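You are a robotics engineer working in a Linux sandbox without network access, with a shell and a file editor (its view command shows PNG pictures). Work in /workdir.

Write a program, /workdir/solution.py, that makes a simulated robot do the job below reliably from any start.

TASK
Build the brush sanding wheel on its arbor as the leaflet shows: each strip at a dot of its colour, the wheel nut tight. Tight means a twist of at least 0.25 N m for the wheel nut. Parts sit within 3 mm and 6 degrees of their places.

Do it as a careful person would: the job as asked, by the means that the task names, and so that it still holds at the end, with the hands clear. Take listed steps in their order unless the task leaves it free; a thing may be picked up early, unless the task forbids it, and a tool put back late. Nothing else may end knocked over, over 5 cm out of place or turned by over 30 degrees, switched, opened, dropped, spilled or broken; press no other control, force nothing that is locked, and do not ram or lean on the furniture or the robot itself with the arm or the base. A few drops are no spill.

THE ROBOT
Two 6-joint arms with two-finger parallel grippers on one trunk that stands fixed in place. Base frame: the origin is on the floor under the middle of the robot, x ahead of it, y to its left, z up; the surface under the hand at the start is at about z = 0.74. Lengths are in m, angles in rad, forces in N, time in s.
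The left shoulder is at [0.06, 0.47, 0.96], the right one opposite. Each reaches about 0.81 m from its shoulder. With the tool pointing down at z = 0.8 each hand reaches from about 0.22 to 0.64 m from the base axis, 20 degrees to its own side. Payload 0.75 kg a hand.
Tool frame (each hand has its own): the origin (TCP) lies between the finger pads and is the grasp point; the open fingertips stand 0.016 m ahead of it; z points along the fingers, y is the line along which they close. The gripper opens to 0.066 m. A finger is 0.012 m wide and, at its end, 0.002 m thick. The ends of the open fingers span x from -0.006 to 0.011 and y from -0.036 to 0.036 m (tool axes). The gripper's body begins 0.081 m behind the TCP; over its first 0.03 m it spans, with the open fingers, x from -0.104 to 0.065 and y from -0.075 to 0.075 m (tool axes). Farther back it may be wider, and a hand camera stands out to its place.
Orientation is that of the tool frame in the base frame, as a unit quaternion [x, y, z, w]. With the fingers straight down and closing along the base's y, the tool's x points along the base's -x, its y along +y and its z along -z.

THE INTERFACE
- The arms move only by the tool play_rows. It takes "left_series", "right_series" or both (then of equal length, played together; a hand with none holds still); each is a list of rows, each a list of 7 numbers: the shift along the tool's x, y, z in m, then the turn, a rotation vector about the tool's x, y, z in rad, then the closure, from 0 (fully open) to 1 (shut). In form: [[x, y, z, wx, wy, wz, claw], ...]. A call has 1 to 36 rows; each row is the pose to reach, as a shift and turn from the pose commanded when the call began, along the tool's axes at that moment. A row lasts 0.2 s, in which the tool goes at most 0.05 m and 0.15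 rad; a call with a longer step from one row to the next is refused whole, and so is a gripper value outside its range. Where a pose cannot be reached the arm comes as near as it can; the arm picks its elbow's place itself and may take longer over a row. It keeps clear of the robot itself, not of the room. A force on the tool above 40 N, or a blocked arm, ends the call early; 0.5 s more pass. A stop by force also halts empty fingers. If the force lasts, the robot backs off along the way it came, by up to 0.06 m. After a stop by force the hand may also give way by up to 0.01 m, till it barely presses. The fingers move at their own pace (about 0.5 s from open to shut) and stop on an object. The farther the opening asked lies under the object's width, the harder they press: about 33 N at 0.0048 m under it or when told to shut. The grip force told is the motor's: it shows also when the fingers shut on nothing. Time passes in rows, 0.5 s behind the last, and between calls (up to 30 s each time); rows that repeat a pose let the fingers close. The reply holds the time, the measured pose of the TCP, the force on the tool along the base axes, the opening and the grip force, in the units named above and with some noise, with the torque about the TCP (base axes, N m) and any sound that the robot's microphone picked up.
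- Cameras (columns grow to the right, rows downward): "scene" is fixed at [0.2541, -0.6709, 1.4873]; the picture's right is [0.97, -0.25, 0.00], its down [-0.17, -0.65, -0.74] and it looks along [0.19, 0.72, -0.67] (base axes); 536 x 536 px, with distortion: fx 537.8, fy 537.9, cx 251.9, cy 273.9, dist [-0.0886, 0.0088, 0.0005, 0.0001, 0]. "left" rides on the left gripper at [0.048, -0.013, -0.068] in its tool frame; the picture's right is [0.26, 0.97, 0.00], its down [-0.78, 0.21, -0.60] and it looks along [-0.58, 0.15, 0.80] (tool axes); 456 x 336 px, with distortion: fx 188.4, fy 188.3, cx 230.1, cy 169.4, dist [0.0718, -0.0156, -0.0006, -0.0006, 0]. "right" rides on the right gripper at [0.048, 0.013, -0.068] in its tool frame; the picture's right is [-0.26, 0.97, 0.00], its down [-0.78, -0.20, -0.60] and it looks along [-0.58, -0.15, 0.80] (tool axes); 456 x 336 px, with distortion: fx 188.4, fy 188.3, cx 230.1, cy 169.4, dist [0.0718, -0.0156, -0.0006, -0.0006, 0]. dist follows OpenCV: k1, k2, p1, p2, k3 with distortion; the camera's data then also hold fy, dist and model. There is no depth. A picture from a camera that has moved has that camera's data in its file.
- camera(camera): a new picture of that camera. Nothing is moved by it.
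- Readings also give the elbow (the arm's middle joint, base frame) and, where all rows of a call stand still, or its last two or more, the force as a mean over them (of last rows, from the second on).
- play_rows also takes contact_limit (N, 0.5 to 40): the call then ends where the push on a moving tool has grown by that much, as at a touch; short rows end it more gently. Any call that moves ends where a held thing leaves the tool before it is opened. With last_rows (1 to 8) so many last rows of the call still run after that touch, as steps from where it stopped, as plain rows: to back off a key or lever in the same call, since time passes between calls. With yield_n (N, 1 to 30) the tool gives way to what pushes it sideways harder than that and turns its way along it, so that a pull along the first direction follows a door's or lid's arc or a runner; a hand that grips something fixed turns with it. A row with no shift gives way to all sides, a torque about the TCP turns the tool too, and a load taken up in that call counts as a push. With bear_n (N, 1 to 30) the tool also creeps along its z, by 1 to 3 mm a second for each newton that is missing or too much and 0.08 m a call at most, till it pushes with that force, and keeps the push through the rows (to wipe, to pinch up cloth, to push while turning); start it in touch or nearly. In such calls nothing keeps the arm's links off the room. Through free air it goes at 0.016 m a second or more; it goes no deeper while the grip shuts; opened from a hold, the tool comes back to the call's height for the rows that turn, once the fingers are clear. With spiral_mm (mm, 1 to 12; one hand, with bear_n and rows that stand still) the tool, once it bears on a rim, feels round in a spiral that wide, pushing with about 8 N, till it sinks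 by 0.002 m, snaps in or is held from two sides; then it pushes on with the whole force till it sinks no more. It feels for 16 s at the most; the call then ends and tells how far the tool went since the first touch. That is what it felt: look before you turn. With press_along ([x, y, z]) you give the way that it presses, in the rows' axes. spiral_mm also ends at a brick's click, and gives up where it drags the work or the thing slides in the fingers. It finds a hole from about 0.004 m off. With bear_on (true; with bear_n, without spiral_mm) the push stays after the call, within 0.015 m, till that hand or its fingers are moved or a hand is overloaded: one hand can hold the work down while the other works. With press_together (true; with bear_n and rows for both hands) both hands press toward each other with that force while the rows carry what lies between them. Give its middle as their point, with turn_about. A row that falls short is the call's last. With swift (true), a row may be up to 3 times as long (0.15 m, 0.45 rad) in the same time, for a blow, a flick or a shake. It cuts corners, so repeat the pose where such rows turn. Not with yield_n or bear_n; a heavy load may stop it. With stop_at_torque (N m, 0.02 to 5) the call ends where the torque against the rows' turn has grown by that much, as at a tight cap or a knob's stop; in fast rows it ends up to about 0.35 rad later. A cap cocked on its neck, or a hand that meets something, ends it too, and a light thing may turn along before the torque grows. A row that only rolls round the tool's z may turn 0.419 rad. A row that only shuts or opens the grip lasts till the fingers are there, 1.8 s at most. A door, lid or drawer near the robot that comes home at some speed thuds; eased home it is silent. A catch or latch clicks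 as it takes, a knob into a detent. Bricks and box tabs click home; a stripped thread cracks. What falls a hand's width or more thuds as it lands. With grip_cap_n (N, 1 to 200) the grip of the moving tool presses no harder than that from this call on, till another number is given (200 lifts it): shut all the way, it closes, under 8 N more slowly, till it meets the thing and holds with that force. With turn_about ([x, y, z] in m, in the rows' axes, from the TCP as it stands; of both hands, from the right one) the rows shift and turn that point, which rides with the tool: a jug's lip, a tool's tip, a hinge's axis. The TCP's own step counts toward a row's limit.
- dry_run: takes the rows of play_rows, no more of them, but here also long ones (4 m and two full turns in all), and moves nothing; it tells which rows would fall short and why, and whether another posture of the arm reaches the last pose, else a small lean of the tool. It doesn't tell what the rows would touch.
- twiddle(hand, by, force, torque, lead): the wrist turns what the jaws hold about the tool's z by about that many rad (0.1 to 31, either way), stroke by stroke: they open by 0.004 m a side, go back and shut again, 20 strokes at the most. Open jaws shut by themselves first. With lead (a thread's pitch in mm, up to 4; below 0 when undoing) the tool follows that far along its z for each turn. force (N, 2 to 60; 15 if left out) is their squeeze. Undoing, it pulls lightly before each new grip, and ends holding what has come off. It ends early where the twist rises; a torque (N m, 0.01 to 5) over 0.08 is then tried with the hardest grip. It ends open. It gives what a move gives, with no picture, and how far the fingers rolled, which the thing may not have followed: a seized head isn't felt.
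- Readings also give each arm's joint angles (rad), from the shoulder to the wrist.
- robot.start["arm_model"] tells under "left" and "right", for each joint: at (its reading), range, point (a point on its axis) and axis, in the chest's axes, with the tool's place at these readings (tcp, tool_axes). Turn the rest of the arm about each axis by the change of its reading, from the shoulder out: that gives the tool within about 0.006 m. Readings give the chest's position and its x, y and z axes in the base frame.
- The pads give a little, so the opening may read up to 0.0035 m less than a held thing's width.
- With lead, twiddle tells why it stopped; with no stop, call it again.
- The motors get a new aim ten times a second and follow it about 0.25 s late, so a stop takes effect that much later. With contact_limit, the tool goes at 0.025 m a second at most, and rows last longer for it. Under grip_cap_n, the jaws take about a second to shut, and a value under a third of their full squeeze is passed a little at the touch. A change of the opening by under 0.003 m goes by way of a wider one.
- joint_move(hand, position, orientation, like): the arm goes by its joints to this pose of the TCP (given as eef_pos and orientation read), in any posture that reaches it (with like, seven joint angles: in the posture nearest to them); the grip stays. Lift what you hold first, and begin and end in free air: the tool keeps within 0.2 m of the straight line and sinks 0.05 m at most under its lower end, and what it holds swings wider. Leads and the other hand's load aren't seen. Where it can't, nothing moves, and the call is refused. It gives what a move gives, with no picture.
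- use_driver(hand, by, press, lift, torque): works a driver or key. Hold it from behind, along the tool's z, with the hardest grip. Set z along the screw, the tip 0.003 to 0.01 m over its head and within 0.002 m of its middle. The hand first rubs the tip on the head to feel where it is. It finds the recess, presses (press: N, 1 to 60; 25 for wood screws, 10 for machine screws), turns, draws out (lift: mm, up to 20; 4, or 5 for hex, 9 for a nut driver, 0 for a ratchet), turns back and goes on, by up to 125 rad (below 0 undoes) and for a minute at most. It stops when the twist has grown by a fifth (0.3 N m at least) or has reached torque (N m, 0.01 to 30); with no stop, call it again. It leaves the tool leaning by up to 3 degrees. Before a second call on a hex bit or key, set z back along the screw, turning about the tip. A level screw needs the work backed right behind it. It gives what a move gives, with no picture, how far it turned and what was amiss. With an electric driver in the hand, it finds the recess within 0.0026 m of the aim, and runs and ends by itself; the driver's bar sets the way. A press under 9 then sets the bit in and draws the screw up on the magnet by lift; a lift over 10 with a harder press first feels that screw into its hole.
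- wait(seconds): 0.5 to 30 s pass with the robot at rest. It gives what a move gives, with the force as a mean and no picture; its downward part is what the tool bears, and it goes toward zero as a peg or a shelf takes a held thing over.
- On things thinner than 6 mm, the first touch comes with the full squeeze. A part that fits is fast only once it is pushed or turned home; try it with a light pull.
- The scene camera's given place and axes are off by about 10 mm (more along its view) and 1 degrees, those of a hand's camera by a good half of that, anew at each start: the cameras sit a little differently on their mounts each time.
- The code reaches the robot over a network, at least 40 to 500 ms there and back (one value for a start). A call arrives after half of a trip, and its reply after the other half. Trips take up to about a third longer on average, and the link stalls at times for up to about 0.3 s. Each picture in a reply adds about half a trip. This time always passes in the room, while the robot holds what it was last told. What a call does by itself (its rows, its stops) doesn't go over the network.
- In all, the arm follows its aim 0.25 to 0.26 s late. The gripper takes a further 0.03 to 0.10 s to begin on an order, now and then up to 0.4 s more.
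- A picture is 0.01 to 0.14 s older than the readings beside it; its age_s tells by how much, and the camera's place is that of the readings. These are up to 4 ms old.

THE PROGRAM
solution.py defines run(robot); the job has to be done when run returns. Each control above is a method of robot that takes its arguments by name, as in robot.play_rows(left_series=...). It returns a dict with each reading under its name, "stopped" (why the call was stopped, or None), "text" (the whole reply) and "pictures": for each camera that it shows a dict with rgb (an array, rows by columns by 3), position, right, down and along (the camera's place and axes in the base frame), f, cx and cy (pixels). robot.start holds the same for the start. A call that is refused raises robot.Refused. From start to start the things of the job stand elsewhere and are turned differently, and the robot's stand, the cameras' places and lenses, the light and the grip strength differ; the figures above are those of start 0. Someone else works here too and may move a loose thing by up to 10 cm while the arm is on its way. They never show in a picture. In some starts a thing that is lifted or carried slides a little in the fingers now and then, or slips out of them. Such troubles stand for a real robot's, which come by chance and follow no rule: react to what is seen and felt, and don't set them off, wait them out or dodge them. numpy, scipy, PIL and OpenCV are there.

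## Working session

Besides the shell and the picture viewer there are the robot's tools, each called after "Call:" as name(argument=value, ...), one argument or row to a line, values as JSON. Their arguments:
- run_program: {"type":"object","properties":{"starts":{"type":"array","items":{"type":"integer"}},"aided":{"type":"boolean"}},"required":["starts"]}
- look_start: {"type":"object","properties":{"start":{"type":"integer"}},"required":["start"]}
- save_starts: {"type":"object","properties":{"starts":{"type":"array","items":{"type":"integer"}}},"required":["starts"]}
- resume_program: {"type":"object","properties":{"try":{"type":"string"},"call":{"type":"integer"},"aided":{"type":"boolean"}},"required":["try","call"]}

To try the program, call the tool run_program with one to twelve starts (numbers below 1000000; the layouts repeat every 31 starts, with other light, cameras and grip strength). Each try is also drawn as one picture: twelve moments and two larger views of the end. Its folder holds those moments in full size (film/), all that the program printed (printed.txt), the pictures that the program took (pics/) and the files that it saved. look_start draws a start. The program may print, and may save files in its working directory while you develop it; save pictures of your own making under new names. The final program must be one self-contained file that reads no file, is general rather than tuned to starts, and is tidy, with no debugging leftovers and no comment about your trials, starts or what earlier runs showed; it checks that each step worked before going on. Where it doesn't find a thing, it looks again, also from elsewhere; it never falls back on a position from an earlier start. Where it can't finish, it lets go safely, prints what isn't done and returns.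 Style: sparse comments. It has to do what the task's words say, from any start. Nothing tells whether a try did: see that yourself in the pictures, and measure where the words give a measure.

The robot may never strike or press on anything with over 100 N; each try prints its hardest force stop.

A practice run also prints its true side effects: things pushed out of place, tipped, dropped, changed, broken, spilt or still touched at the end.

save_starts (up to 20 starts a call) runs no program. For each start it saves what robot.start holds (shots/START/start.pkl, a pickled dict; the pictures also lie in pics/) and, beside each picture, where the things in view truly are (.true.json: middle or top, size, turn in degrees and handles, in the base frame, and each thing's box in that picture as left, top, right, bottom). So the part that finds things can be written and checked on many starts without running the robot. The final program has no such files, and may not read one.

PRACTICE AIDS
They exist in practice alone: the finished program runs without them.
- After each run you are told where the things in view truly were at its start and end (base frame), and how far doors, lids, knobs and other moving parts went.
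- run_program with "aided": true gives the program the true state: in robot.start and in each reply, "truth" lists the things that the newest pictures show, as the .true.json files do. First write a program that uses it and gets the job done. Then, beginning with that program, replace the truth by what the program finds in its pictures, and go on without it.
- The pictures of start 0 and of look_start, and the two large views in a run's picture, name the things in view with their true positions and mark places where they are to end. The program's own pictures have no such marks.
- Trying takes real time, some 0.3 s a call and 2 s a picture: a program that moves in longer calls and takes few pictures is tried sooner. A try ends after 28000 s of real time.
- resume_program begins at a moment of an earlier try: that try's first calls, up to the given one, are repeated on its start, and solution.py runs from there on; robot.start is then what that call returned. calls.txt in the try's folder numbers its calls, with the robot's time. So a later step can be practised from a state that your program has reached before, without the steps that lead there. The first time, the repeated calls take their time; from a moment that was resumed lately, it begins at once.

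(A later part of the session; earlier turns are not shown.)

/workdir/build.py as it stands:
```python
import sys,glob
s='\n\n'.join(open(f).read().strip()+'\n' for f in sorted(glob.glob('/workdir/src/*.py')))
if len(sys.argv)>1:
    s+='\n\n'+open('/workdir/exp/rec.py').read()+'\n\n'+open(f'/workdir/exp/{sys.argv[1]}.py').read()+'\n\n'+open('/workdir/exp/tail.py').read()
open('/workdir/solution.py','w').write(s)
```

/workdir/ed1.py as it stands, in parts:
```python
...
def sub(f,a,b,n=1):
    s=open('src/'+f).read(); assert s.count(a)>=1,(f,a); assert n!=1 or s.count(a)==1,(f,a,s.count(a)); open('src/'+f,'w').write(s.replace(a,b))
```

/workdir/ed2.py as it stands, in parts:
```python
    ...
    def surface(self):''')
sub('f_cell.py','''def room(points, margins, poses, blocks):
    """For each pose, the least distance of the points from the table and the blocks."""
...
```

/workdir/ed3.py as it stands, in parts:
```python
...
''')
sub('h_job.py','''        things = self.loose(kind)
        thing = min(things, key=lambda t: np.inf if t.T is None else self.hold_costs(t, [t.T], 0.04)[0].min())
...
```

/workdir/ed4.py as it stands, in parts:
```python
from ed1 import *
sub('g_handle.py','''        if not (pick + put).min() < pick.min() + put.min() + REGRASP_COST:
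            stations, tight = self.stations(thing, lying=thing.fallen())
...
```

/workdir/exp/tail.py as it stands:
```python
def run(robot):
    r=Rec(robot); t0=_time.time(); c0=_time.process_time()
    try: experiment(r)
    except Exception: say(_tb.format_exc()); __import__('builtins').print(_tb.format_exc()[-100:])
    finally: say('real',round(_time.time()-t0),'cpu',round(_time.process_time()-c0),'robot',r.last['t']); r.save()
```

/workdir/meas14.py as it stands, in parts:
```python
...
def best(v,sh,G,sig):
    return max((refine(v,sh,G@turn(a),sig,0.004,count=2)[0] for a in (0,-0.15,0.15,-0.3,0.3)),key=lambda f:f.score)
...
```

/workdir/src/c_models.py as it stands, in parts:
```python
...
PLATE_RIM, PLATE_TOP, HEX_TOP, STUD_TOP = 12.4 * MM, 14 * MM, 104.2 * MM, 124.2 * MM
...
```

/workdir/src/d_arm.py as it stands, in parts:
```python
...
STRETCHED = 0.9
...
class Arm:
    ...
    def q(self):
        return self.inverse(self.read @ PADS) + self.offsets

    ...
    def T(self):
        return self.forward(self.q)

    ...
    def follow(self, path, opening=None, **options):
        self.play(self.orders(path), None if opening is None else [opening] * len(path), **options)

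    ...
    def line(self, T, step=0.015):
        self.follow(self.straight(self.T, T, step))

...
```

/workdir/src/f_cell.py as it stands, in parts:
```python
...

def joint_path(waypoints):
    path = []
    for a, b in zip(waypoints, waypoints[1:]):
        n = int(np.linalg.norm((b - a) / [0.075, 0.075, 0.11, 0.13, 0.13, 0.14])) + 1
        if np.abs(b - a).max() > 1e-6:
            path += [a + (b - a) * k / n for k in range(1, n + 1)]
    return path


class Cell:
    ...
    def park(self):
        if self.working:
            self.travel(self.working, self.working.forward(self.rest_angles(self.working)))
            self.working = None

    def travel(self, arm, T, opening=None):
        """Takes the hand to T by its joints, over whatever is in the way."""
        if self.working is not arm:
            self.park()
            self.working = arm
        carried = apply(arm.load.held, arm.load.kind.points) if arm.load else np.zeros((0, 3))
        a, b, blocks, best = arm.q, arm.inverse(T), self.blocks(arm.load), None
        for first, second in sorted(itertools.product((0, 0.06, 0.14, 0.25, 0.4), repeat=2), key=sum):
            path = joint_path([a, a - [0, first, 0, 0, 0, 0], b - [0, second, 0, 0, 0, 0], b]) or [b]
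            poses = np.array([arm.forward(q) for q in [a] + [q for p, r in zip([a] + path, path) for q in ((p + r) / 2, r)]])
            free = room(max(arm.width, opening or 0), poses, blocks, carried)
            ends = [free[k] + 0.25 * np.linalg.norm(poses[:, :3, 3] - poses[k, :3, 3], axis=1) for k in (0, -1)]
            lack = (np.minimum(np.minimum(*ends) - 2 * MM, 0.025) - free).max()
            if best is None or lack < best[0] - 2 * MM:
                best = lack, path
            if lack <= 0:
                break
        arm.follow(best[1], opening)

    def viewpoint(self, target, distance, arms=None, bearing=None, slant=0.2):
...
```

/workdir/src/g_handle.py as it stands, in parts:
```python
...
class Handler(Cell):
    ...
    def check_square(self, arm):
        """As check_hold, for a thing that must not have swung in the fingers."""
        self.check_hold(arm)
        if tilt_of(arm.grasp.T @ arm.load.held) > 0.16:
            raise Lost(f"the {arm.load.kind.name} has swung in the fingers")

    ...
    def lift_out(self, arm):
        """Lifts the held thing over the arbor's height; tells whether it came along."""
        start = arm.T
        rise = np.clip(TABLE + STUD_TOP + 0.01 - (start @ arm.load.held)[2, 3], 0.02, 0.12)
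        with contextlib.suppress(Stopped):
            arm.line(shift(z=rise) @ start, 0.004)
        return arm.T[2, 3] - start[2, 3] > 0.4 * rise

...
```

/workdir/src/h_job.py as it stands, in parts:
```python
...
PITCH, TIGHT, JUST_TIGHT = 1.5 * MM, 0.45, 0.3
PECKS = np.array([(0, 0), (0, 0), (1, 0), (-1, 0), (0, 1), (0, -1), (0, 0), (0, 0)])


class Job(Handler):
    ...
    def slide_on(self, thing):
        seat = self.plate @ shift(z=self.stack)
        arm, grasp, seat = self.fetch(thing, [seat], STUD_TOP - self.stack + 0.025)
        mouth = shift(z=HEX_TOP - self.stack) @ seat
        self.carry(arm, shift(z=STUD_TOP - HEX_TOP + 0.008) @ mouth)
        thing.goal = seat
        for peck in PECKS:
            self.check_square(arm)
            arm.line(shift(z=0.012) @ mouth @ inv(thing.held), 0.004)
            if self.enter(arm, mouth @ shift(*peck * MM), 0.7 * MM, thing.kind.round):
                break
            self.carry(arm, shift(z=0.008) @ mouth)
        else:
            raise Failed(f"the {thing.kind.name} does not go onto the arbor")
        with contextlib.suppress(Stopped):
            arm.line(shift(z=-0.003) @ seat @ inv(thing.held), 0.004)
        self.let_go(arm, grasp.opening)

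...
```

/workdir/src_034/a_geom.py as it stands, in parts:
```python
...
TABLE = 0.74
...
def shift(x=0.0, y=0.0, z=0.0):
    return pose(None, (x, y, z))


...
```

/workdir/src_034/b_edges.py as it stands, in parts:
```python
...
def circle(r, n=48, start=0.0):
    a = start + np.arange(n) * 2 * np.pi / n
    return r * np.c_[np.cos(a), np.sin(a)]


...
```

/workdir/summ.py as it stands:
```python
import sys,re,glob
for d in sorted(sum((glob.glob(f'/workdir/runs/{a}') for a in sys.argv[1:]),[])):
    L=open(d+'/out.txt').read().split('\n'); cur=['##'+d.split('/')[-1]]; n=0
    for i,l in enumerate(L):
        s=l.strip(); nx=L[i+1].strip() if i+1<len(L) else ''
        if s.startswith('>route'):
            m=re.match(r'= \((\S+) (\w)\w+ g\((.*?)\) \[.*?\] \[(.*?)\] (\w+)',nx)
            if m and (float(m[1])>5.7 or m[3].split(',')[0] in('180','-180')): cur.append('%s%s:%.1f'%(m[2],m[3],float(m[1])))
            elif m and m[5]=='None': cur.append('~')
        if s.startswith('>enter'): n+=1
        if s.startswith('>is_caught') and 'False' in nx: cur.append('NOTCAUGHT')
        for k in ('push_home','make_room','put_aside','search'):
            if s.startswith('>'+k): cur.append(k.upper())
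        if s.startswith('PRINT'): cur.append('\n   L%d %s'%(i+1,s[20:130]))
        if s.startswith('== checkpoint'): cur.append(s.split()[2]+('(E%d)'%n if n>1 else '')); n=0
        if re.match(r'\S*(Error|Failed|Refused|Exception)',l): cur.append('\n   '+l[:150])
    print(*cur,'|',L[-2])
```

```bash
cd /workdir && python3 - <<'E'
from ed1 import sub
sub('f_cell.py','''def joint_path(waypoints):
    path = []
    for a, b in zip(waypoints, waypoints[1:]):
        n = int(np.linalg.norm((b - a) / [0.075, 0.075, 0.11, 0.13, 0.13, 0.14])) + 1
''','''def joint_path(waypoints, pace):
    path = []
    for a, b in zip(waypoints, waypoints[1:]):
        n = int(np.linalg.norm((b - a) / [0.075, 0.075, 0.11, 0.13, 0.13, 0.14]) / pace) + 1
''')
sub('f_cell.py','''        """Takes the hand to T by its joints, over whatever is in the way."""
        if self.working is not arm:
            self.park()
            self.working = arm
        carried''','''        """Takes the hand to T. Near full stretch the joints' friction can read as an overload; it then goes on slowly."""
        if self.working is not arm:
            self.park()
            self.working = arm
        for pace in (1, 0.25, 0.2, 0.15):
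            try:
                return arm.follow(self.way_to(arm, T, opening, pace), opening)
            except Stopped as stop:
                if pace == 0.15 or arm.q[2] > STRETCHED or "force" not in str(stop):
                    raise

    def way_to(self, arm, T, opening, pace):
        """A path of the joints that takes the hand to T, over whatever is in the way."""
        carried''')
sub('f_cell.py','''b - [0, second, 0, 0, 0, 0], b]) or [b]''','''b - [0, second, 0, 0, 0, 0], b], pace) or [b]''')
sub('f_cell.py','''        arm.follow(best[1], opening)
''','''        return best[1]
''')
sub('g_handle.py','''        rise = np.clip(TABLE + STUD_TOP + 0.01 - (start @ arm.load.held)[2, 3], 0.02, 0.12)
        with''','''        lack = TABLE + STUD_TOP + 0.01 - (start @ arm.load.held)[2, 3]
        if lack < 0.004:
            return True
        rise = np.clip(lack, 0.02, 0.12)
        with''')
sub('h_job.py','''PECKS = np.array([(0, 0), (0, 0), (1, 0), (-1, 0), (0, 1), (0, -1), (0, 0), (0, 0)])
''','''PECKS = np.array([(0, 0), (0, 0), (1, 0), (-1, 0), (0, 1), (0, -1), (0, 0), (0, 0)])
WIDE_PECKS = np.r_[PECKS[:6], circle(1.8, 4, np.pi / 4)]
''')
sub('h_job.py','''        for peck in PECKS:
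            self.check_square(arm)
            arm.line(shift(z=0.012) @ mouth''','''        for peck in WIDE_PECKS:
            self.check_square(arm)
            arm.line(shift(z=0.012) @ mouth''')
E
grep -n "joint_path\|def circle" -A1 src/*.py | head -20; grep -n "lift_out" src/*.py
```

```text
src/b_edges.py:78:def circle(r, n=48, start=0.0):
src/b_edges.py-79-    a = start + np.arange(n) * 2 * np.pi / n
--
src/f_cell.py:26:def joint_path(waypoints, pace):
src/f_cell.py-27-    path = []
--
src/f_cell.py:80:            path = joint_path([a, a - [0, first, 0, 0, 0, 0], b - [0, second, 0, 0, 0, 0], b], pace) or [b]
src/f_cell.py-81-            poses = np.array([arm.forward(q) for q in [a] + [q for p, r in zip([a] + path, path) for q in ((p + r) / 2, r)]])
src/g_handle.py:266:    def lift_out(self, arm):
src/g_handle.py:280:        if not self.lift_out(arm):
src/h_job.py:267:            if not self.lift_out(arm):
```

```bash
cd /workdir && python3 build.py full && python3 -c "import ast;ast.parse(open('solution.py').read())" && awk 'length>130' src/*.py | wc -l
```

```text
0
```

Call:
run_program(
  starts=[2003,2004,2005,2006,2007,2008,2009,2010,2011,2012,2013,2014],
  aided=true,
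)

```text
start 2003: the program ran to its end; ended at 2150 s after 721 calls; force stops 0; side effects: none; picture: runs/039_start2003/film.png
truly, at the start (base frame, m): spacer collar middle [0.488, 0.459, 0.748], turned 4.0 degrees; flange middle [0.361, 0.132, 0.745], turned -161.0 degrees; flange middle [0.486, -0.326, 0.745], turned -150.0 degrees; slotted hub middle [0.507, 0.14, 0.77], turned 106.0 degrees; coarse brush strip middle [0.324, 0.319, 0.778], turned -108.0 degrees; coarse brush strip middle [0.362, 0.306, 0.778], turned -108.0 degrees; coarse brush strip middle [0.4, 0.294, 0.778], turned -108.0 degrees; coarse brush strip middle [0.438, 0.281, 0.778], turned -108.0 degrees; coarse brush strip middle [0.476, 0.269, 0.778], turned -108.0 degrees; coarse brush strip middle [0.514, 0.256, 0.778], turned -108.0 degrees; fine brush strip middle [0.45, -0.206, 0.778], turned -72.0 degrees; fine brush strip middle [0.488, -0.194, 0.778], turned -72.0 degrees; fine brush strip middle [0.526, -0.182, 0.778], turned -72.0 degrees; fine brush strip middle [0.564, -0.17, 0.778], turned -72.0 degrees; fine brush strip middle [0.602, -0.158, 0.778], turned -72.0 degrees; fine brush strip middle [0.641, -0.146, 0.778], turned -72.0 degrees
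truly, at the end (base frame, m): flange middle [0.526, 0.032, 0.845], turned -91.0 degrees; slotted hub middle [0.525, 0.032, 0.81], turned 29.0 degrees; coarse brush strip middle [0.566, 0.055, 0.81], turned 30.0 degrees; coarse brush strip middle [0.485, 0.056, 0.81], turned 149.0 degrees; coarse brush strip middle [0.526, 0.079, 0.81], turned 90.0 degrees; coarse brush strip middle [0.525, -0.015, 0.81], turned -91.0 degrees; coarse brush strip middle [0.566, 0.008, 0.81], turned -30.0 degrees; coarse brush strip middle [0.484, 0.009, 0.81], turned -151.0 degrees; fine brush strip middle [0.502, 0.073, 0.81], turned 119.0 degrees; fine brush strip middle [0.501, -0.009, 0.81], turned -121.0 degrees; fine brush strip middle [0.478, 0.032, 0.81], turned 179.0 degrees; fine brush strip middle [0.549, 0.072, 0.81], turned 60.0 degrees; fine brush strip middle [0.572, 0.031, 0.81], turned -1.0 degrees; fine brush strip middle [0.548, -0.009, 0.81], turned -61.0 degrees; wheel nut middle [0.524, 0.033, 0.862], turned 135.0 degrees; coarse strip rack middle [0.418, 0.289, 0.752], turned -108.0 degrees

start 2004: the program ran to its end; ended at 1661 s after 616 calls; force stops 0; side effects: none; picture: runs/039_start2004/film.png
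truly, at the start (base frame, m): spacer collar middle [0.278, 0.39, 0.748], turned 123.0 degrees; flange middle [0.336, 0.13, 0.745], turned -69.0 degrees; flange middle [0.554, -0.029, 0.745], turned -3.0 degrees; slotted hub middle [0.339, 0.317, 0.77], turned 82.0 degrees; coarse brush strip middle [0.445, 0.355, 0.778], turned -68.0 degrees; coarse brush strip middle [0.483, 0.37, 0.778], turned -68.0 degrees; coarse brush strip middle [0.52, 0.385, 0.778], turned -68.0 degrees; coarse brush strip middle [0.557, 0.4, 0.778], turned -68.0 degrees; coarse brush strip middle [0.594, 0.415, 0.778], turned -68.0 degrees; coarse brush strip middle [0.631, 0.43, 0.778], turned -68.0 degrees; fine brush strip middle [0.357, -0.247, 0.778], turned -98.0 degrees; fine brush strip middle [0.396, -0.252, 0.778], turned -98.0 degrees; fine brush strip middle [0.436, -0.257, 0.778], turned -98.0 degrees; fine brush strip middle [0.475, -0.263, 0.778], turned -98.0 degrees; fine brush strip middle [0.515, -0.268, 0.778], turned -98.0 degrees; fine brush strip middle [0.555, -0.273, 0.778], turned -98.0 degrees
truly, at the end (base frame, m): flange middle [0.525, 0.082, 0.845], turned 51.0 degrees; slotted hub middle [0.525, 0.082, 0.81], turned 149.0 degrees; coarse brush strip middle [0.524, 0.035, 0.81], turned -91.0 degrees; coarse brush strip middle [0.566, 0.105, 0.81], turned 29.0 degrees; coarse brush strip middle [0.526, 0.129, 0.81], turned 89.0 degrees; coarse brush strip middle [0.485, 0.106, 0.81], turned 149.0 degrees; coarse brush strip middle [0.565, 0.058, 0.81], turned -31.0 degrees; coarse brush strip middle [0.484, 0.059, 0.81], turned -151.0 degrees; fine brush strip middle [0.478, 0.082, 0.81], turned 179.0 degrees; fine brush strip middle [0.549, 0.122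, 0.81], turned 59.0 degrees; fine brush strip middle [0.502, 0.123, 0.81], turned 119.0 degrees; fine brush strip middle [0.548, 0.041, 0.81], turned -61.0 degrees; fine brush strip middle [0.501, 0.041, 0.81], turned -121.0 degrees; fine brush strip middle [0.572, 0.081, 0.81], turned -2.0 degrees; wheel nut middle [0.525, 0.083, 0.862], turned 87.0 degrees; coarse strip rack middle [0.537, 0.393, 0.752], turned -68.0 degrees

start 2005: the program ran to its end; ended at 1874 s after 652 calls; force stops 0; side effects: none; picture: runs/039_start2005/film.png
truly, at the start (base frame, m): spacer collar middle [0.43, 0.112, 0.748], turned -38.0 degrees; flange middle [0.438, 0.455, 0.745], turned 147.0 degrees; flange middle [0.341, 0.004, 0.745], turned 140.0 degrees; slotted hub middle [0.484, -0.025, 0.77], turned 86.0 degrees; coarse brush strip middle [0.385, 0.308, 0.778], turned -106.0 degrees; coarse brush strip middle [0.423, 0.297, 0.778], turned -106.0 degrees; coarse brush strip middle [0.462, 0.286, 0.778], turned -106.0 degrees; coarse brush strip middle [0.5, 0.275, 0.778], turned -106.0 degrees; coarse brush strip middle [0.539, 0.265, 0.778], turned -106.0 degrees; coarse brush strip middle [0.577, 0.254, 0.778], turned -106.0 degrees; fine brush strip middle [0.488, -0.25, 0.778], turned -83.0 degrees; fine brush strip middle [0.528, -0.245, 0.778], turned -83.0 degrees; fine brush strip middle [0.568, -0.24, 0.778], turned -83.0 degrees; fine brush strip middle [0.607, -0.235, 0.778], turned -83.0 degrees; fine brush strip middle [0.647, -0.231, 0.778], turned -83.0 degrees; fine brush strip middle [0.687, -0.226, 0.778], turned -83.0 degrees
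truly, at the end (base frame, m): flange middle [0.525, 0.082, 0.845], turned -163.0 degrees; slotted hub middle [0.525, 0.082, 0.81], turned 92.0 degrees; coarse brush strip middle [0.523, 0.129, 0.81], turned 92.0 degrees; coarse brush strip middle [0.485, 0.057, 0.81], turned -148.0 degrees; coarse brush strip middle [0.566, 0.06, 0.81], turned -28.0 degrees; coarse brush strip middle [0.484, 0.104, 0.81], turned 152.0 degrees; coarse brush strip middle [0.527, 0.035, 0.81], turned -88.0 degrees; fine brush strip middle [0.572, 0.083, 0.81], turned 1.0 degrees; fine brush strip middle [0.5, 0.122, 0.81], turned 122.0 degrees; fine brush strip middle [0.478, 0.082, 0.81], turned 179.0 degrees; fine brush strip middle [0.503, 0.041, 0.81], turned -118.0 degrees; fine brush strip middle [0.547, 0.124, 0.81], turned 62.0 degrees; fine brush strip middle [0.549, 0.042, 0.81], turned -59.0 degrees; wheel nut middle [0.526, 0.081, 0.862], turned -47.0 degrees; coarse strip rack middle [0.481, 0.281, 0.752], turned -106.0 degrees

start 2006: the program ran to its end; ended at 1651 s after 616 calls; force stops 0; side effects: none; picture: runs/039_start2006/film.png
truly, at the start (base frame, m): spacer collar middle [0.339, 0.245, 0.748], turned 148.0 degrees; flange middle [0.603, 0.151, 0.745], turned -18.0 degrees; flange middle [0.369, 0.03, 0.745], turned 6.0 degrees; slotted hub middle [0.494, 0.206, 0.77], turned 70.0 degrees; coarse brush strip middle [0.505, 0.31, 0.778], turned -55.0 degrees; coarse brush strip middle [0.538, 0.333, 0.778], turned -55.0 degrees; coarse brush strip middle [0.57, 0.356, 0.778], turned -55.0 degrees; coarse brush strip middle [0.603, 0.379, 0.778], turned -55.0 degrees; coarse brush strip middle [0.635, 0.403, 0.778], turned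 -55.0 degrees; coarse brush strip middle [0.668, 0.426, 0.778], turned -55.0 degrees; fine brush strip middle [0.302, -0.22, 0.778], turned -84.0 degrees; fine brush strip middle [0.342, -0.216, 0.778], turned -84.0 degrees; fine brush strip middle [0.381, -0.212, 0.778], turned -84.0 degrees; fine brush strip middle [0.421, -0.207, 0.778], turned -84.0 degrees; fine brush strip middle [0.461, -0.203, 0.778], turned -84.0 degrees; fine brush strip middle [0.501, -0.199, 0.778], turned -84.0 degrees
truly, at the end (base frame, m): flange middle [0.525, 0.032, 0.775], turned 7.0 degrees; flange middle [0.526, 0.032, 0.845], turned 65.0 degrees; slotted hub middle [0.525, 0.032, 0.81], turned -29.0 degrees; coarse brush strip middle [0.566, 0.055, 0.81], turned 30.0 degrees; coarse brush strip middle [0.525, 0.079, 0.81], turned 90.0 degrees; coarse brush strip middle [0.485, 0.008, 0.81], turned -150.0 degrees; coarse brush strip middle [0.484, 0.055, 0.81], turned 150.0 degrees; coarse brush strip middle [0.566, 0.009, 0.81], turned -30.0 degrees; coarse brush strip middle [0.525, -0.015, 0.81], turned -90.0 degrees; fine brush strip middle [0.502, 0.073, 0.81], turned 119.0 degrees; fine brush strip middle [0.549, -0.009, 0.81], turned -60.0 degrees; fine brush strip middle [0.478, 0.032, 0.81], turned 180.0 degrees; fine brush strip middle [0.502, -0.009, 0.81], turned -120.0 degrees; fine brush strip middle [0.549, 0.073, 0.81], turned 59.0 degrees; fine brush strip middle [0.572, 0.033, 0.81], turned 1.0 degrees; wheel nut middle [0.525, 0.031, 0.862], turned -88.0 degrees

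start 2007: the program ran to its end; ended at 2534 s after 942 calls; force stops 0; side effects: none; picture: runs/039_start2007/film.png
truly, at the start (base frame, m): spacer collar middle [0.618, -0.074, 0.748], turned -100.0 degrees; flange middle [0.491, 0.158, 0.745], turned 146.0 degrees; flange middle [0.418, -0.004, 0.745], turned 170.0 degrees; slotted hub middle [0.544, -0.127, 0.77], turned -111.0 degrees; coarse brush strip middle [0.478, 0.292, 0.778], turned -84.0 degrees; coarse brush strip middle [0.518, 0.296, 0.778], turned -84.0 degrees; coarse brush strip middle [0.557, 0.3, 0.778], turned -84.0 degrees; coarse brush strip middle [0.597, 0.304, 0.778], turned -84.0 degrees; coarse brush strip middle [0.637, 0.308, 0.778], turned -84.0 degrees; coarse brush strip middle [0.677, 0.312, 0.778], turned -84.0 degrees; fine brush strip middle [0.411, -0.325, 0.778], turned -78.0 degrees; fine brush strip middle [0.45, -0.317, 0.778], turned -78.0 degrees; fine brush strip middle [0.489, -0.308, 0.778], turned -78.0 degrees; fine brush strip middle [0.528, -0.3, 0.778], turned -78.0 degrees; fine brush strip middle [0.568, -0.291, 0.778], turned -78.0 degrees; fine brush strip middle [0.607, -0.283, 0.778], turned -78.0 degrees
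truly, at the end (base frame, m): flange middle [0.575, 0.032, 0.845], turned 102.0 degrees; slotted hub middle [0.575, 0.032, 0.81], turned -31.0 degrees; coarse brush strip middle [0.576, 0.079, 0.81], turned 89.0 degrees; coarse brush strip middle [0.535, 0.056, 0.81], turned 149.0 degrees; coarse brush strip middle [0.616, 0.054, 0.81], turned 29.0 degrees; coarse brush strip middle [0.615, 0.007, 0.81], turned -31.0 degrees; coarse brush strip middle [0.574, -0.015, 0.81], turned -91.0 degrees; coarse brush strip middle [0.534, 0.009, 0.81], turned -151.0 degrees; fine brush strip middle [0.599, 0.072, 0.81], turned 59.0 degrees; fine brush strip middle [0.528, 0.033, 0.81], turned 179.0 degrees; fine brush strip middle [0.551, -0.008, 0.81], turned -121.0 degrees; fine brush strip middle [0.598, -0.009, 0.81], turned -60.0 degrees; fine brush strip middle [0.552, 0.073, 0.81], turned 119.0 degrees; fine brush strip middle [0.622, 0.031, 0.81], turned 0.0 degrees; wheel nut middle [0.574, 0.031, 0.862], turned -134.0 degrees; fine strip rack middle [0.504, -0.304, 0.752], turned -77.0 degrees

start 2008: the program ran to its end; ended at 1927 s after 696 calls; force stops 0; side effects: none; picture: runs/039_start2008/film.png
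truly, at the start (base frame, m): spacer collar middle [0.33, -0.026, 0.748], turned 110.0 degrees; flange middle [0.244, 0.291, 0.745], turned 96.0 degrees; flange middle [0.522, -0.079, 0.745], turned -150.0 degrees; slotted hub middle [0.586, 0.162, 0.77], turned -126.0 degrees; coarse brush strip middle [0.442, 0.384, 0.778], turned -121.0 degrees; coarse brush strip middle [0.476, 0.363, 0.778], turned -121.0 degrees; coarse brush strip middle [0.511, 0.342, 0.778], turned -121.0 degrees; coarse brush strip middle [0.545, 0.322, 0.778], turned -121.0 degrees; coarse brush strip middle [0.579, 0.301, 0.778], turned -121.0 degrees; coarse brush strip middle [0.613, 0.28, 0.778], turned -121.0 degrees; fine brush strip middle [0.476, -0.291, 0.778], turned -92.0 degrees; fine brush strip middle [0.516, -0.292, 0.778], turned -92.0 degrees; fine brush strip middle [0.556, -0.294, 0.778], turned -92.0 degrees; fine brush strip middle [0.596, -0.295, 0.778], turned -92.0 degrees; fine brush strip middle [0.636, -0.297, 0.778], turned -92.0 degrees; fine brush strip middle [0.676, -0.299, 0.778], turned -92.0 degrees
truly, at the end (base frame, m): flange middle [0.525, 0.032, 0.845], turned 145.0 degrees; slotted hub middle [0.525, 0.032, 0.81], turned -150.0 degrees; coarse brush strip middle [0.525, 0.079, 0.81], turned 90.0 degrees; coarse brush strip middle [0.484, 0.056, 0.81], turned 150.0 degrees; coarse brush strip middle [0.525, -0.015, 0.81], turned -90.0 degrees; coarse brush strip middle [0.565, 0.009, 0.81], turned -30.0 degrees; coarse brush strip middle [0.565, 0.056, 0.81], turned 30.0 degrees; coarse brush strip middle [0.484, 0.009, 0.81], turned -150.0 degrees; fine brush strip middle [0.478, 0.032, 0.81], turned 180.0 degrees; fine brush strip middle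 [0.549, 0.073, 0.81], turned 60.0 degrees; fine brush strip middle [0.501, -0.008, 0.81], turned -120.0 degrees; fine brush strip middle [0.502, 0.073, 0.81], turned 120.0 degrees; fine brush strip middle [0.572, 0.032, 0.81], turned 0.0 degrees; fine brush strip middle [0.548, -0.009, 0.81], turned -60.0 degrees; wheel nut middle [0.524, 0.032, 0.862], turned -156.0 degrees; coarse strip rack middle [0.529, 0.333, 0.752], turned -121.0 degrees

start 2009: the program ran to its end; ended at 1821 s after 684 calls; force stops 8, the hardest at 40 N; side effects: none; picture: runs/039_start2009/film.png
truly, at the start (base frame, m): spacer collar middle [0.484, 0.21, 0.748], turned 16.0 degrees; flange middle [0.753, 0.337, 0.745], turned -126.0 degrees; flange middle [0.595, -0.05, 0.745], turned 92.0 degrees; slotted hub middle [0.548, 0.129, 0.77], turned -72.0 degrees; coarse brush strip middle [0.376, 0.358, 0.778], turned -85.0 degrees; coarse brush strip middle [0.416, 0.361, 0.778], turned -85.0 degrees; coarse brush strip middle [0.456, 0.365, 0.778], turned -85.0 degrees; coarse brush strip middle [0.496, 0.369, 0.778], turned -85.0 degrees; coarse brush strip middle [0.536, 0.372, 0.778], turned -85.0 degrees; coarse brush strip middle [0.576, 0.376, 0.778], turned -85.0 degrees; fine brush strip middle [0.334, -0.166, 0.778], turned -88.0 degrees; fine brush strip middle [0.374, -0.164, 0.778], turned -88.0 degrees; fine brush strip middle [0.414, -0.163, 0.778], turned -88.0 degrees; fine brush strip middle [0.454, -0.161, 0.778], turned -88.0 degrees; fine brush strip middle [0.494, -0.16, 0.778], turned -88.0 degrees; fine brush strip middle [0.534, -0.158, 0.778], turned -88.0 degrees
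truly, at the end (base frame, m): flange middle [0.525, 0.032, 0.845], turned -156.0 degrees; slotted hub middle [0.525, 0.032, 0.81], turned -30.0 degrees; coarse brush strip middle [0.485, 0.056, 0.81], turned 150.0 degrees; coarse brush strip middle [0.566, 0.055, 0.81], turned 29.0 degrees; coarse brush strip middle [0.525, 0.079, 0.81], turned 90.0 degrees; coarse brush strip middle [0.525, -0.015, 0.81], turned -90.0 degrees; coarse brush strip middle [0.565, 0.008, 0.81], turned -30.0 degrees; coarse brush strip middle [0.484, 0.009, 0.81], turned -150.0 degrees; fine brush strip middle [0.502, 0.073, 0.81], turned 119.0 degrees; fine brush strip middle [0.478, 0.032, 0.81], turned 180.0 degrees; fine brush strip middle [0.572, 0.032, 0.81], turned 0.0 degrees; fine brush strip middle [0.549, 0.073, 0.81], turned 61.0 degrees; fine brush strip middle [0.501, -0.008, 0.81], turned -121.0 degrees; fine brush strip middle [0.548, -0.009, 0.81], turned -60.0 degrees; wheel nut middle [0.525, 0.031, 0.862], turned -102.0 degrees; coarse strip rack middle [0.474, 0.367, 0.752], turned -84.0 degrees

start 2010: the program ran to its end; ended at 1997 s after 646 calls; force stops 0; side effects: none; picture: runs/039_start2010/film.png
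truly, at the start (base frame, m): spacer collar middle [0.444, 0.058, 0.748], turned -173.0 degrees; flange middle [0.505, 0.183, 0.745], turned -58.0 degrees; flange middle [0.562, -0.148, 0.745], turned 4.0 degrees; slotted hub middle [0.616, 0.246, 0.77], turned 18.0 degrees; coarse brush strip middle [0.402, 0.379, 0.778], turned -101.0 degrees; coarse brush strip middle [0.441, 0.372, 0.778], turned -101.0 degrees; coarse brush strip middle [0.481, 0.364, 0.778], turned -101.0 degrees; coarse brush strip middle [0.52, 0.357, 0.778], turned -101.0 degrees; coarse brush strip middle [0.559, 0.349, 0.778], turned -101.0 degrees; coarse brush strip middle [0.598, 0.342, 0.778], turned -101.0 degrees; fine brush strip middle [0.454, -0.252, 0.778], turned -111.0 degrees; fine brush strip middle [0.491, -0.266, 0.778], turned -111.0 degrees; fine brush strip middle [0.528, -0.28, 0.778], turned -111.0 degrees; fine brush strip middle [0.566, -0.294, 0.778], turned -111.0 degrees; fine brush strip middle [0.603, -0.308, 0.778], turned -111.0 degrees; fine brush strip middle [0.641, -0.322, 0.778], turned -111.0 degrees
truly, at the end (base frame, m): flange middle [0.525, 0.032, 0.845], turned -18.0 degrees; slotted hub middle [0.525, 0.032, 0.81], turned -31.0 degrees; coarse brush strip middle [0.565, 0.008, 0.81], turned -31.0 degrees; coarse brush strip middle [0.567, 0.054, 0.81], turned 27.0 degrees; coarse brush strip middle [0.485, 0.056, 0.81], turned 149.0 degrees; coarse brush strip middle [0.526, 0.079, 0.81], turned 89.0 degrees; coarse brush strip middle [0.524, -0.015, 0.81], turned -91.0 degrees; coarse brush strip middle [0.484, 0.009, 0.81], turned -151.0 degrees; fine brush strip middle [0.502, 0.073, 0.81], turned 119.0 degrees; fine brush strip middle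 [0.478, 0.032, 0.81], turned 179.0 degrees; fine brush strip middle [0.549, 0.072, 0.81], turned 59.0 degrees; fine brush strip middle [0.501, -0.009, 0.81], turned -121.0 degrees; fine brush strip middle [0.548, -0.009, 0.81], turned -61.0 degrees; fine brush strip middle [0.572, 0.031, 0.81], turned 0.0 degrees; wheel nut middle [0.525, 0.031, 0.862], turned -104.0 degrees; coarse strip rack middle [0.5, 0.361, 0.752], turned -101.0 degrees

start 2011: the program ran to its end; ended at 1768 s after 607 calls; force stops 0; side effects: none; picture: runs/039_start2011/film.png
truly, at the start (base frame, m): spacer collar middle [0.471, 0.154, 0.748], turned 87.0 degrees; flange middle [0.352, 0.11, 0.745], turned -25.0 degrees; flange middle [0.548, -0.097, 0.745], turned 85.0 degrees; slotted hub middle [0.618, 0.134, 0.77], turned 131.0 degrees; coarse brush strip middle [0.304, 0.236, 0.778], turned -86.0 degrees; coarse brush strip middle [0.344, 0.239, 0.778], turned -86.0 degrees; coarse brush strip middle [0.384, 0.241, 0.778], turned -86.0 degrees; coarse brush strip middle [0.424, 0.244, 0.778], turned -86.0 degrees; coarse brush strip middle [0.464, 0.247, 0.778], turned -86.0 degrees; coarse brush strip middle [0.504, 0.25, 0.778], turned -86.0 degrees; fine brush strip middle [0.385, -0.222, 0.778], turned -106.0 degrees; fine brush strip middle [0.424, -0.233, 0.778], turned -106.0 degrees; fine brush strip middle [0.462, -0.244, 0.778], turned -106.0 degrees; fine brush strip middle [0.501, -0.254, 0.778], turned -106.0 degrees; fine brush strip middle [0.539, -0.265, 0.778], turned -106.0 degrees; fine brush strip middle [0.578, -0.276, 0.778], turned -106.0 degrees
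truly, at the end (base frame, m): flange middle [0.525, 0.032, 0.845], turned -85.0 degrees; flange middle [0.525, 0.032, 0.775], turned 127.0 degrees; slotted hub middle [0.525, 0.032, 0.81], turned 91.0 degrees; coarse brush strip middle [0.565, 0.056, 0.81], turned 31.0 degrees; coarse brush strip middle [0.524, 0.079, 0.81], turned 91.0 degrees; coarse brush strip middle [0.484, 0.055, 0.81], turned 151.0 degrees; coarse brush strip middle [0.526, -0.015, 0.81], turned -89.0 degrees; coarse brush strip middle [0.566, 0.009, 0.81], turned -29.0 degrees; coarse brush strip middle [0.485, 0.007, 0.81], turned -149.0 degrees; fine brush strip middle [0.501, 0.072, 0.81], turned 121.0 degrees; fine brush strip middle [0.478, 0.031, 0.81], turned -179.0 degrees; fine brush strip middle [0.549, -0.008, 0.81], turned -60.0 degrees; fine brush strip middle [0.548, 0.073, 0.81], turned 61.0 degrees; fine brush strip middle [0.572, 0.034, 0.81], turned 2.0 degrees; fine brush strip middle [0.502, -0.009, 0.81], turned -119.0 degrees; wheel nut middle [0.526, 0.032, 0.862], turned -10.0 degrees

start 2012: the program ran to its end; ended at 1740 s after 603 calls; force stops 0; side effects: none; picture: runs/039_start2012/film.png
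truly, at the start (base frame, m): spacer collar middle [0.723, 0.293, 0.748], turned 130.0 degrees; flange middle [0.505, -0.074, 0.745], turned 19.0 degrees; flange middle [0.626, -0.039, 0.745], turned -55.0 degrees; slotted hub middle [0.402, 0.104, 0.77], turned 84.0 degrees; coarse brush strip middle [0.39, 0.198, 0.778], turned -80.0 degrees; coarse brush strip middle [0.429, 0.205, 0.778], turned -80.0 degrees; coarse brush strip middle [0.468, 0.212, 0.778], turned -80.0 degrees; coarse brush strip middle [0.508, 0.219, 0.778], turned -80.0 degrees; coarse brush strip middle [0.547, 0.226, 0.778], turned -80.0 degrees; coarse brush strip middle [0.587, 0.233, 0.778], turned -80.0 degrees; fine brush strip middle [0.363, -0.305, 0.778], turned -92.0 degrees; fine brush strip middle [0.403, -0.306, 0.778], turned -92.0 degrees; fine brush strip middle [0.443, -0.308, 0.778], turned -92.0 degrees; fine brush strip middle [0.483, -0.31, 0.778], turned -92.0 degrees; fine brush strip middle [0.523, -0.311, 0.778], turned -92.0 degrees; fine brush strip middle [0.562, -0.313, 0.778], turned -92.0 degrees
truly, at the end (base frame, m): flange middle [0.525, 0.032, 0.845], turned -21.0 degrees; slotted hub middle [0.525, 0.032, 0.81], turned 33.0 degrees; coarse brush strip middle [0.565, 0.057, 0.81], turned 32.0 degrees; coarse brush strip middle [0.523, 0.079, 0.81], turned 92.0 degrees; coarse brush strip middle [0.528, -0.015, 0.81], turned -85.0 degrees; coarse brush strip middle [0.485, 0.007, 0.81], turned -148.0 degrees; coarse brush strip middle [0.483, 0.054, 0.81], turned 152.0 degrees; coarse brush strip middle [0.567, 0.01, 0.81], turned -28.0 degrees; fine brush strip middle [0.55, -0.008, 0.81], turned -58.0 degrees; fine brush strip middle [0.499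, 0.071, 0.81], turned 123.0 degrees; fine brush strip middle [0.478, 0.03, 0.81], turned -178.0 degrees; fine brush strip middle [0.547, 0.073, 0.81], turned 62.0 degrees; fine brush strip middle [0.572, 0.034, 0.81], turned 2.0 degrees; fine brush strip middle [0.503, -0.01, 0.81], turned -118.0 degrees; wheel nut middle [0.524, 0.033, 0.862], turned 137.0 degrees; fine strip rack middle [0.462, -0.308, 0.752], turned -92.0 degrees

start 2013: the program ran to its end; ended at 2034 s after 687 calls; force stops 0; side effects: none; picture: runs/039_start2013/film.png
truly, at the start (base frame, m): spacer collar middle [0.379, 0.303, 0.748], turned 105.0 degrees; flange middle [0.306, -0.073, 0.745], turned -177.0 degrees; flange middle [0.55, 0.208, 0.745], turned -155.0 degrees; slotted hub middle [0.335, 0.012, 0.77], turned 5.0 degrees; coarse brush strip middle [0.52, 0.385, 0.778], turned -107.0 degrees; coarse brush strip middle [0.558, 0.373, 0.778], turned -107.0 degrees; coarse brush strip middle [0.596, 0.362, 0.778], turned -107.0 degrees; coarse brush strip middle [0.635, 0.35, 0.778], turned -107.0 degrees; coarse brush strip middle [0.673, 0.338, 0.778], turned -107.0 degrees; coarse brush strip middle [0.711, 0.326, 0.778], turned -107.0 degrees; fine brush strip middle [0.494, -0.257, 0.778], turned -88.0 degrees; fine brush strip middle [0.534, -0.255, 0.778], turned -88.0 degrees; fine brush strip middle [0.574, -0.253, 0.778], turned -88.0 degrees; fine brush strip middle [0.614, -0.252, 0.778], turned -88.0 degrees; fine brush strip middle [0.654, -0.25, 0.778], turned -88.0 degrees; fine brush strip middle [0.693, -0.249, 0.778], turned -88.0 degrees
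truly, at the end (base frame, m): spacer collar middle [0.525, 0.032, 0.762], turned 13.0 degrees; flange middle [0.525, 0.032, 0.845], turned -88.0 degrees; flange middle [0.525, 0.032, 0.775], turned 134.0 degrees; slotted hub middle [0.525, 0.032, 0.81], turned 90.0 degrees; coarse brush strip middle [0.525, 0.079, 0.81], turned 90.0 degrees; coarse brush strip middle [0.566, 0.009, 0.81], turned -30.0 degrees; coarse brush strip middle [0.566, 0.056, 0.81], turned 30.0 degrees; coarse brush strip middle [0.525, -0.015, 0.81], turned -90.0 degrees; coarse brush strip middle [0.484, 0.008, 0.81], turned -150.0 degrees; coarse brush strip middle [0.484, 0.055, 0.81], turned 150.0 degrees; fine brush strip middle [0.572, 0.033, 0.81], turned 1.0 degrees; fine brush strip middle [0.502, -0.009, 0.81], turned -120.0 degrees; fine brush strip middle [0.478, 0.031, 0.81], turned -179.0 degrees; fine brush strip middle [0.501, 0.072, 0.81], turned 121.0 degrees; fine brush strip middle [0.548, 0.073, 0.81], turned 60.0 degrees; fine brush strip middle [0.549, -0.008, 0.81], turned -59.0 degrees

start 2014: the program ran to its end; ended at 1638 s after 628 calls; force stops 0; side effects: none; picture: runs/039_start2014/film.png
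truly, at the start (base frame, m): spacer collar middle [0.447, 0.005, 0.748], turned 79.0 degrees; flange middle [0.493, 0.242, 0.745], turned -173.0 degrees; flange middle [0.303, -0.12, 0.745], turned -171.0 degrees; slotted hub middle [0.603, 0.114, 0.77], turned 166.0 degrees; coarse brush strip middle [0.406, 0.41, 0.778], turned -109.0 degrees; coarse brush strip middle [0.444, 0.397, 0.778], turned -109.0 degrees; coarse brush strip middle [0.482, 0.384, 0.778], turned -109.0 degrees; coarse brush strip middle [0.52, 0.371, 0.778], turned -109.0 degrees; coarse brush strip middle [0.558, 0.358, 0.778], turned -109.0 degrees; coarse brush strip middle [0.596, 0.346, 0.778], turned -109.0 degrees; fine brush strip middle [0.461, -0.278, 0.778], turned -111.0 degrees; fine brush strip middle [0.498, -0.293, 0.778], turned -111.0 degrees; fine brush strip middle [0.535, -0.307, 0.778], turned -111.0 degrees; fine brush strip middle [0.573, -0.322, 0.778], turned -111.0 degrees; fine brush strip middle [0.61, -0.336, 0.778], turned -111.0 degrees; fine brush strip middle [0.647, -0.351, 0.778], turned -111.0 degrees
truly, at the end (base frame, m): spacer collar middle [0.525, 0.032, 0.762], turned 20.0 degrees; flange middle [0.525, 0.032, 0.845], turned -131.0 degrees; flange middle [0.525, 0.032, 0.775], turned -99.0 degrees; slotted hub middle [0.525, 0.032, 0.81], turned 150.0 degrees; coarse brush strip middle [0.566, 0.056, 0.81], turned 30.0 degrees; coarse brush strip middle [0.524, 0.079, 0.81], turned 91.0 degrees; coarse brush strip middle [0.566, 0.009, 0.81], turned -30.0 degrees; coarse brush strip middle [0.525, -0.015, 0.81], turned -89.0 degrees; coarse brush strip middle [0.485, 0.008, 0.81], turned -150.0 degrees; coarse brush strip middle [0.484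, 0.055, 0.81], turned 150.0 degrees; fine brush strip middle [0.501, 0.072, 0.81], turned 121.0 degrees; fine brush strip middle [0.478, 0.031, 0.81], turned -179.0 degrees; fine brush strip middle [0.548, 0.073, 0.81], turned 61.0 degrees; fine brush strip middle [0.502, -0.009, 0.81], turned -119.0 degrees; fine brush strip middle [0.549, -0.009, 0.81], turned -60.0 degrees; fine brush strip middle [0.572, 0.032, 0.81], turned 0.0 degrees
```

```bash
cd /workdir; python3 summ.py '039*' | sed 's/ stock//; s/L[0-9]* uilt and its nut is tight./OK/; s/ [cf][0-9]* / /g; s/ [cf][0-9]* / /g' | cut -c1-260; grep -n -B12 -A3 "regain" runs/039_start2009/out.txt | grep -v "see#\|miss\|sunk" | cut -c1-120 | head -70
```

```text
##039_start2003 s1 h3 ~ ~ ~ ~ ~ ~ f10(E2) ~ ~ f12(E3) ~ ~ w17 
   OK | real 2552 cpu 142 robot 2150.2
##039_start2004 s1 h3 c7 ~ ~ ~ ~ ~ f15(E2) w17 
   OK | real 1990 cpu 112 robot 1661.3
##039_start2005 s1 h3 ~ ~ ~ ~ ~ ~ ~ ~ f16(E2) w17 
   OK | real 2251 cpu 123 robot 1873.4
##039_start2006 s1 
   L44 the flange is not where it was. SEARCH h3 c7 ~ f10(E2) ~ ~ ~ w17 
   OK | real 2024 cpu 101 robot 1650.7
##039_start2007 MAKE_ROOM 
   L24 the hub is not where it was. SEARCH ~ 
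   L38 the hand is held up on its way to the spacer collar. SEARCH r0,50:5.8 
   L52 the hand is held up on its way to the spacer collar. SEARCH ~ s1 
   L207 the flange does not go onto the arbor. PUT_ASIDE f2(E13) SEARCH r0,112:9.7 ~ 
   L288 the hub is not where it was. SEARCH ~ h3 ~ ~ ~ ~ ~ ~ ~ ~ ~ r-90,25:10.1 l180,50:8.0 
   L768 the fine strip is not where it was. SEARCH l180,50:10.0 
   L784 the grip missed the fine strip. SEARCH l180,50:10.0 w17 
   OK | real 3067 cpu 221 robot 2534.3
##039_start2008 s1 
   L43 the flange is not where it was. SEARCH h3 c5(E2) ~ ~ ~ ~ ~ ~ f14(E5) 
   L570 the hand is held up on its way to the flange. SEARCH f16(E3) w17 
   OK | real 2372 cpu 124 robot 1927.4
##039_start2009 s1 MAKE_ROOM MAKE_ROOM l0,45:6.1 h3 c7 ~ f11 ~ ~ ~ 
   L635 the wheel nut does not get tight. w17 
   OK | real 2359 cpu 113 robot 1820.8
##039_start2010 s1(E2) h3 ~ ~ ~ ~ ~ f11 ~ ~ ~ w17 
   OK | real 2377 cpu 114 robot 1997.0
##039_start2011 s1 h3 c7 ~ f11 ~ ~ ~ 
   L484 the grip missed the flange. SEARCH w17 
   OK | real 2153 cpu 112 robot 1767.8
##039_start2012 MAKE_ROOM l0,50:8.2 s1 MAKE_ROOM r0,55:6.5 
   L46 the flange is not where it was. SEARCH MAKE_ROOM r0,40:6.0 f2(E2) h3 c7 ~ f12 ~ ~ ~ w17 
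   OK | real 2086 cpu 110 robot 1740.0
##039_start2013 s1 h3 ~ ~ ~ ~ ~ f10(E4) ~ ~ ~ ~ w17 
   OK | real 2440 cpu 123 robot 2034.1
##039_start2014 s1 h3 ~ ~ ~ ~ c8(E2) ~ ~ ~ f16(E2) w17 
   OK | real 1987 cpu 108 robot 1638.1
579-   = False
580-  nut height 111.8
581-  >stroke left [4.3 -0.0 132.3 180] 3.46 1.296 0.45 @580 t1640
582-   = False
583-  nut height 111.3
584-  >stroke left [4.3 -0.0 131.8 180] 3.46 1.296 0.45 @585 t1657
585-   = False
586-  nut height 110.8
587-  >stroke left [4.3 -0.0 131.2 180] 3.46 1.296 0.45 @590 t1674
588-   = False
589-  nut height 110.4
590-  >stroke left [4.3 -0.0 130.8 180] 3.46 1.296 0.45 @595 t1693
591:   >regain @596 t1696
592-   = True
593-  nut height 110.3
594-  >stroke left [4.3 -0.0 130.6 180] 3.46 1.296 0.45 @601 t1702
595:   >regain @602 t1706
596-   = False
597-  nut height 110.4
598-  >stroke left [4.3 -0.0 130.6 180] 3.46 1.296 0.45 @607 t1712
599:   >regain @608 t1715
600-   = False
601-  nut height 110.1
602-  >stroke left [4.3 -0.0 130.4 180] 3.46 1.296 0.45 @613 t1721
603:   >regain @614 t1724
604-   = False
605-  nut height 109.9
606-  >stroke left [4.3 -0.0 130.3 180] 3.46 1.296 0.45 @619 t1730
607:   >regain @620 t1732
608-   = False
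609-  nut height 110.5
610-  >stroke left [4.3 -0.0 130.6 180] 3.46 1.296 0.45 @625 t1738
611:   >regain @626 t1740
612-   = True
613-  nut height 110.6
614-  >stroke left [4.3 -0.0 130.8 180] 3.46 1.296 0.45 @631 t1745
615:   >regain @632 t1748
616-   = False
617-  nut height 110.6
618-  >stroke left [4.3 -0.0 130.8 180] 3.46 1.296 0.3 @637 t1754
619:   >regain @638 t1757
620-   = False
621-  nut height 110.3
622-  >stroke left [4.3 -0.0 130.6 180] 3.46 1.296 0.3 @643 t1763
623:   >regain @644 t1764
624-   = True
625-  nut height 110.6
626-  >stroke left [4.3 -0.0 130.8 180] 3.46 1.296 0.3 @649 t1770
627:   >regain @650 t1773
628-   = False
629-  nut height 110.3
630-  >stroke left [4.3 -0.0 130.6 180] 3.46 1.296 0.3 @655 t1780
631:   >regain @656 t1781
632-   = True
633-  nut height 110.4
634-  ! Failed the wheel nut does not get tight
635-PRINT Trying again: the wheel nut does not get tight.
636- >screw_down wheel nut @661 t1786
637-  nut height 110.5
638-  >stroke left [4.3 -0.0 130.8 180] 3.46 1.296 0.45 @665 t1792
639:   >regain @666 t1794
640-   = False
641-  nut height 110.2
642-  >stroke left [4.3 -0.0 130.6 180] 3.46 1.296 0.45 @671 t1800
643:   >regain @672 t1802
644-   = True
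645-  nut height 110.3
646-  >stroke left [4.3 -0.0 130.6 180] 3.46 1.296 0.45 @677 t1807
647:   >regain @678 t1808
648-   = True
```

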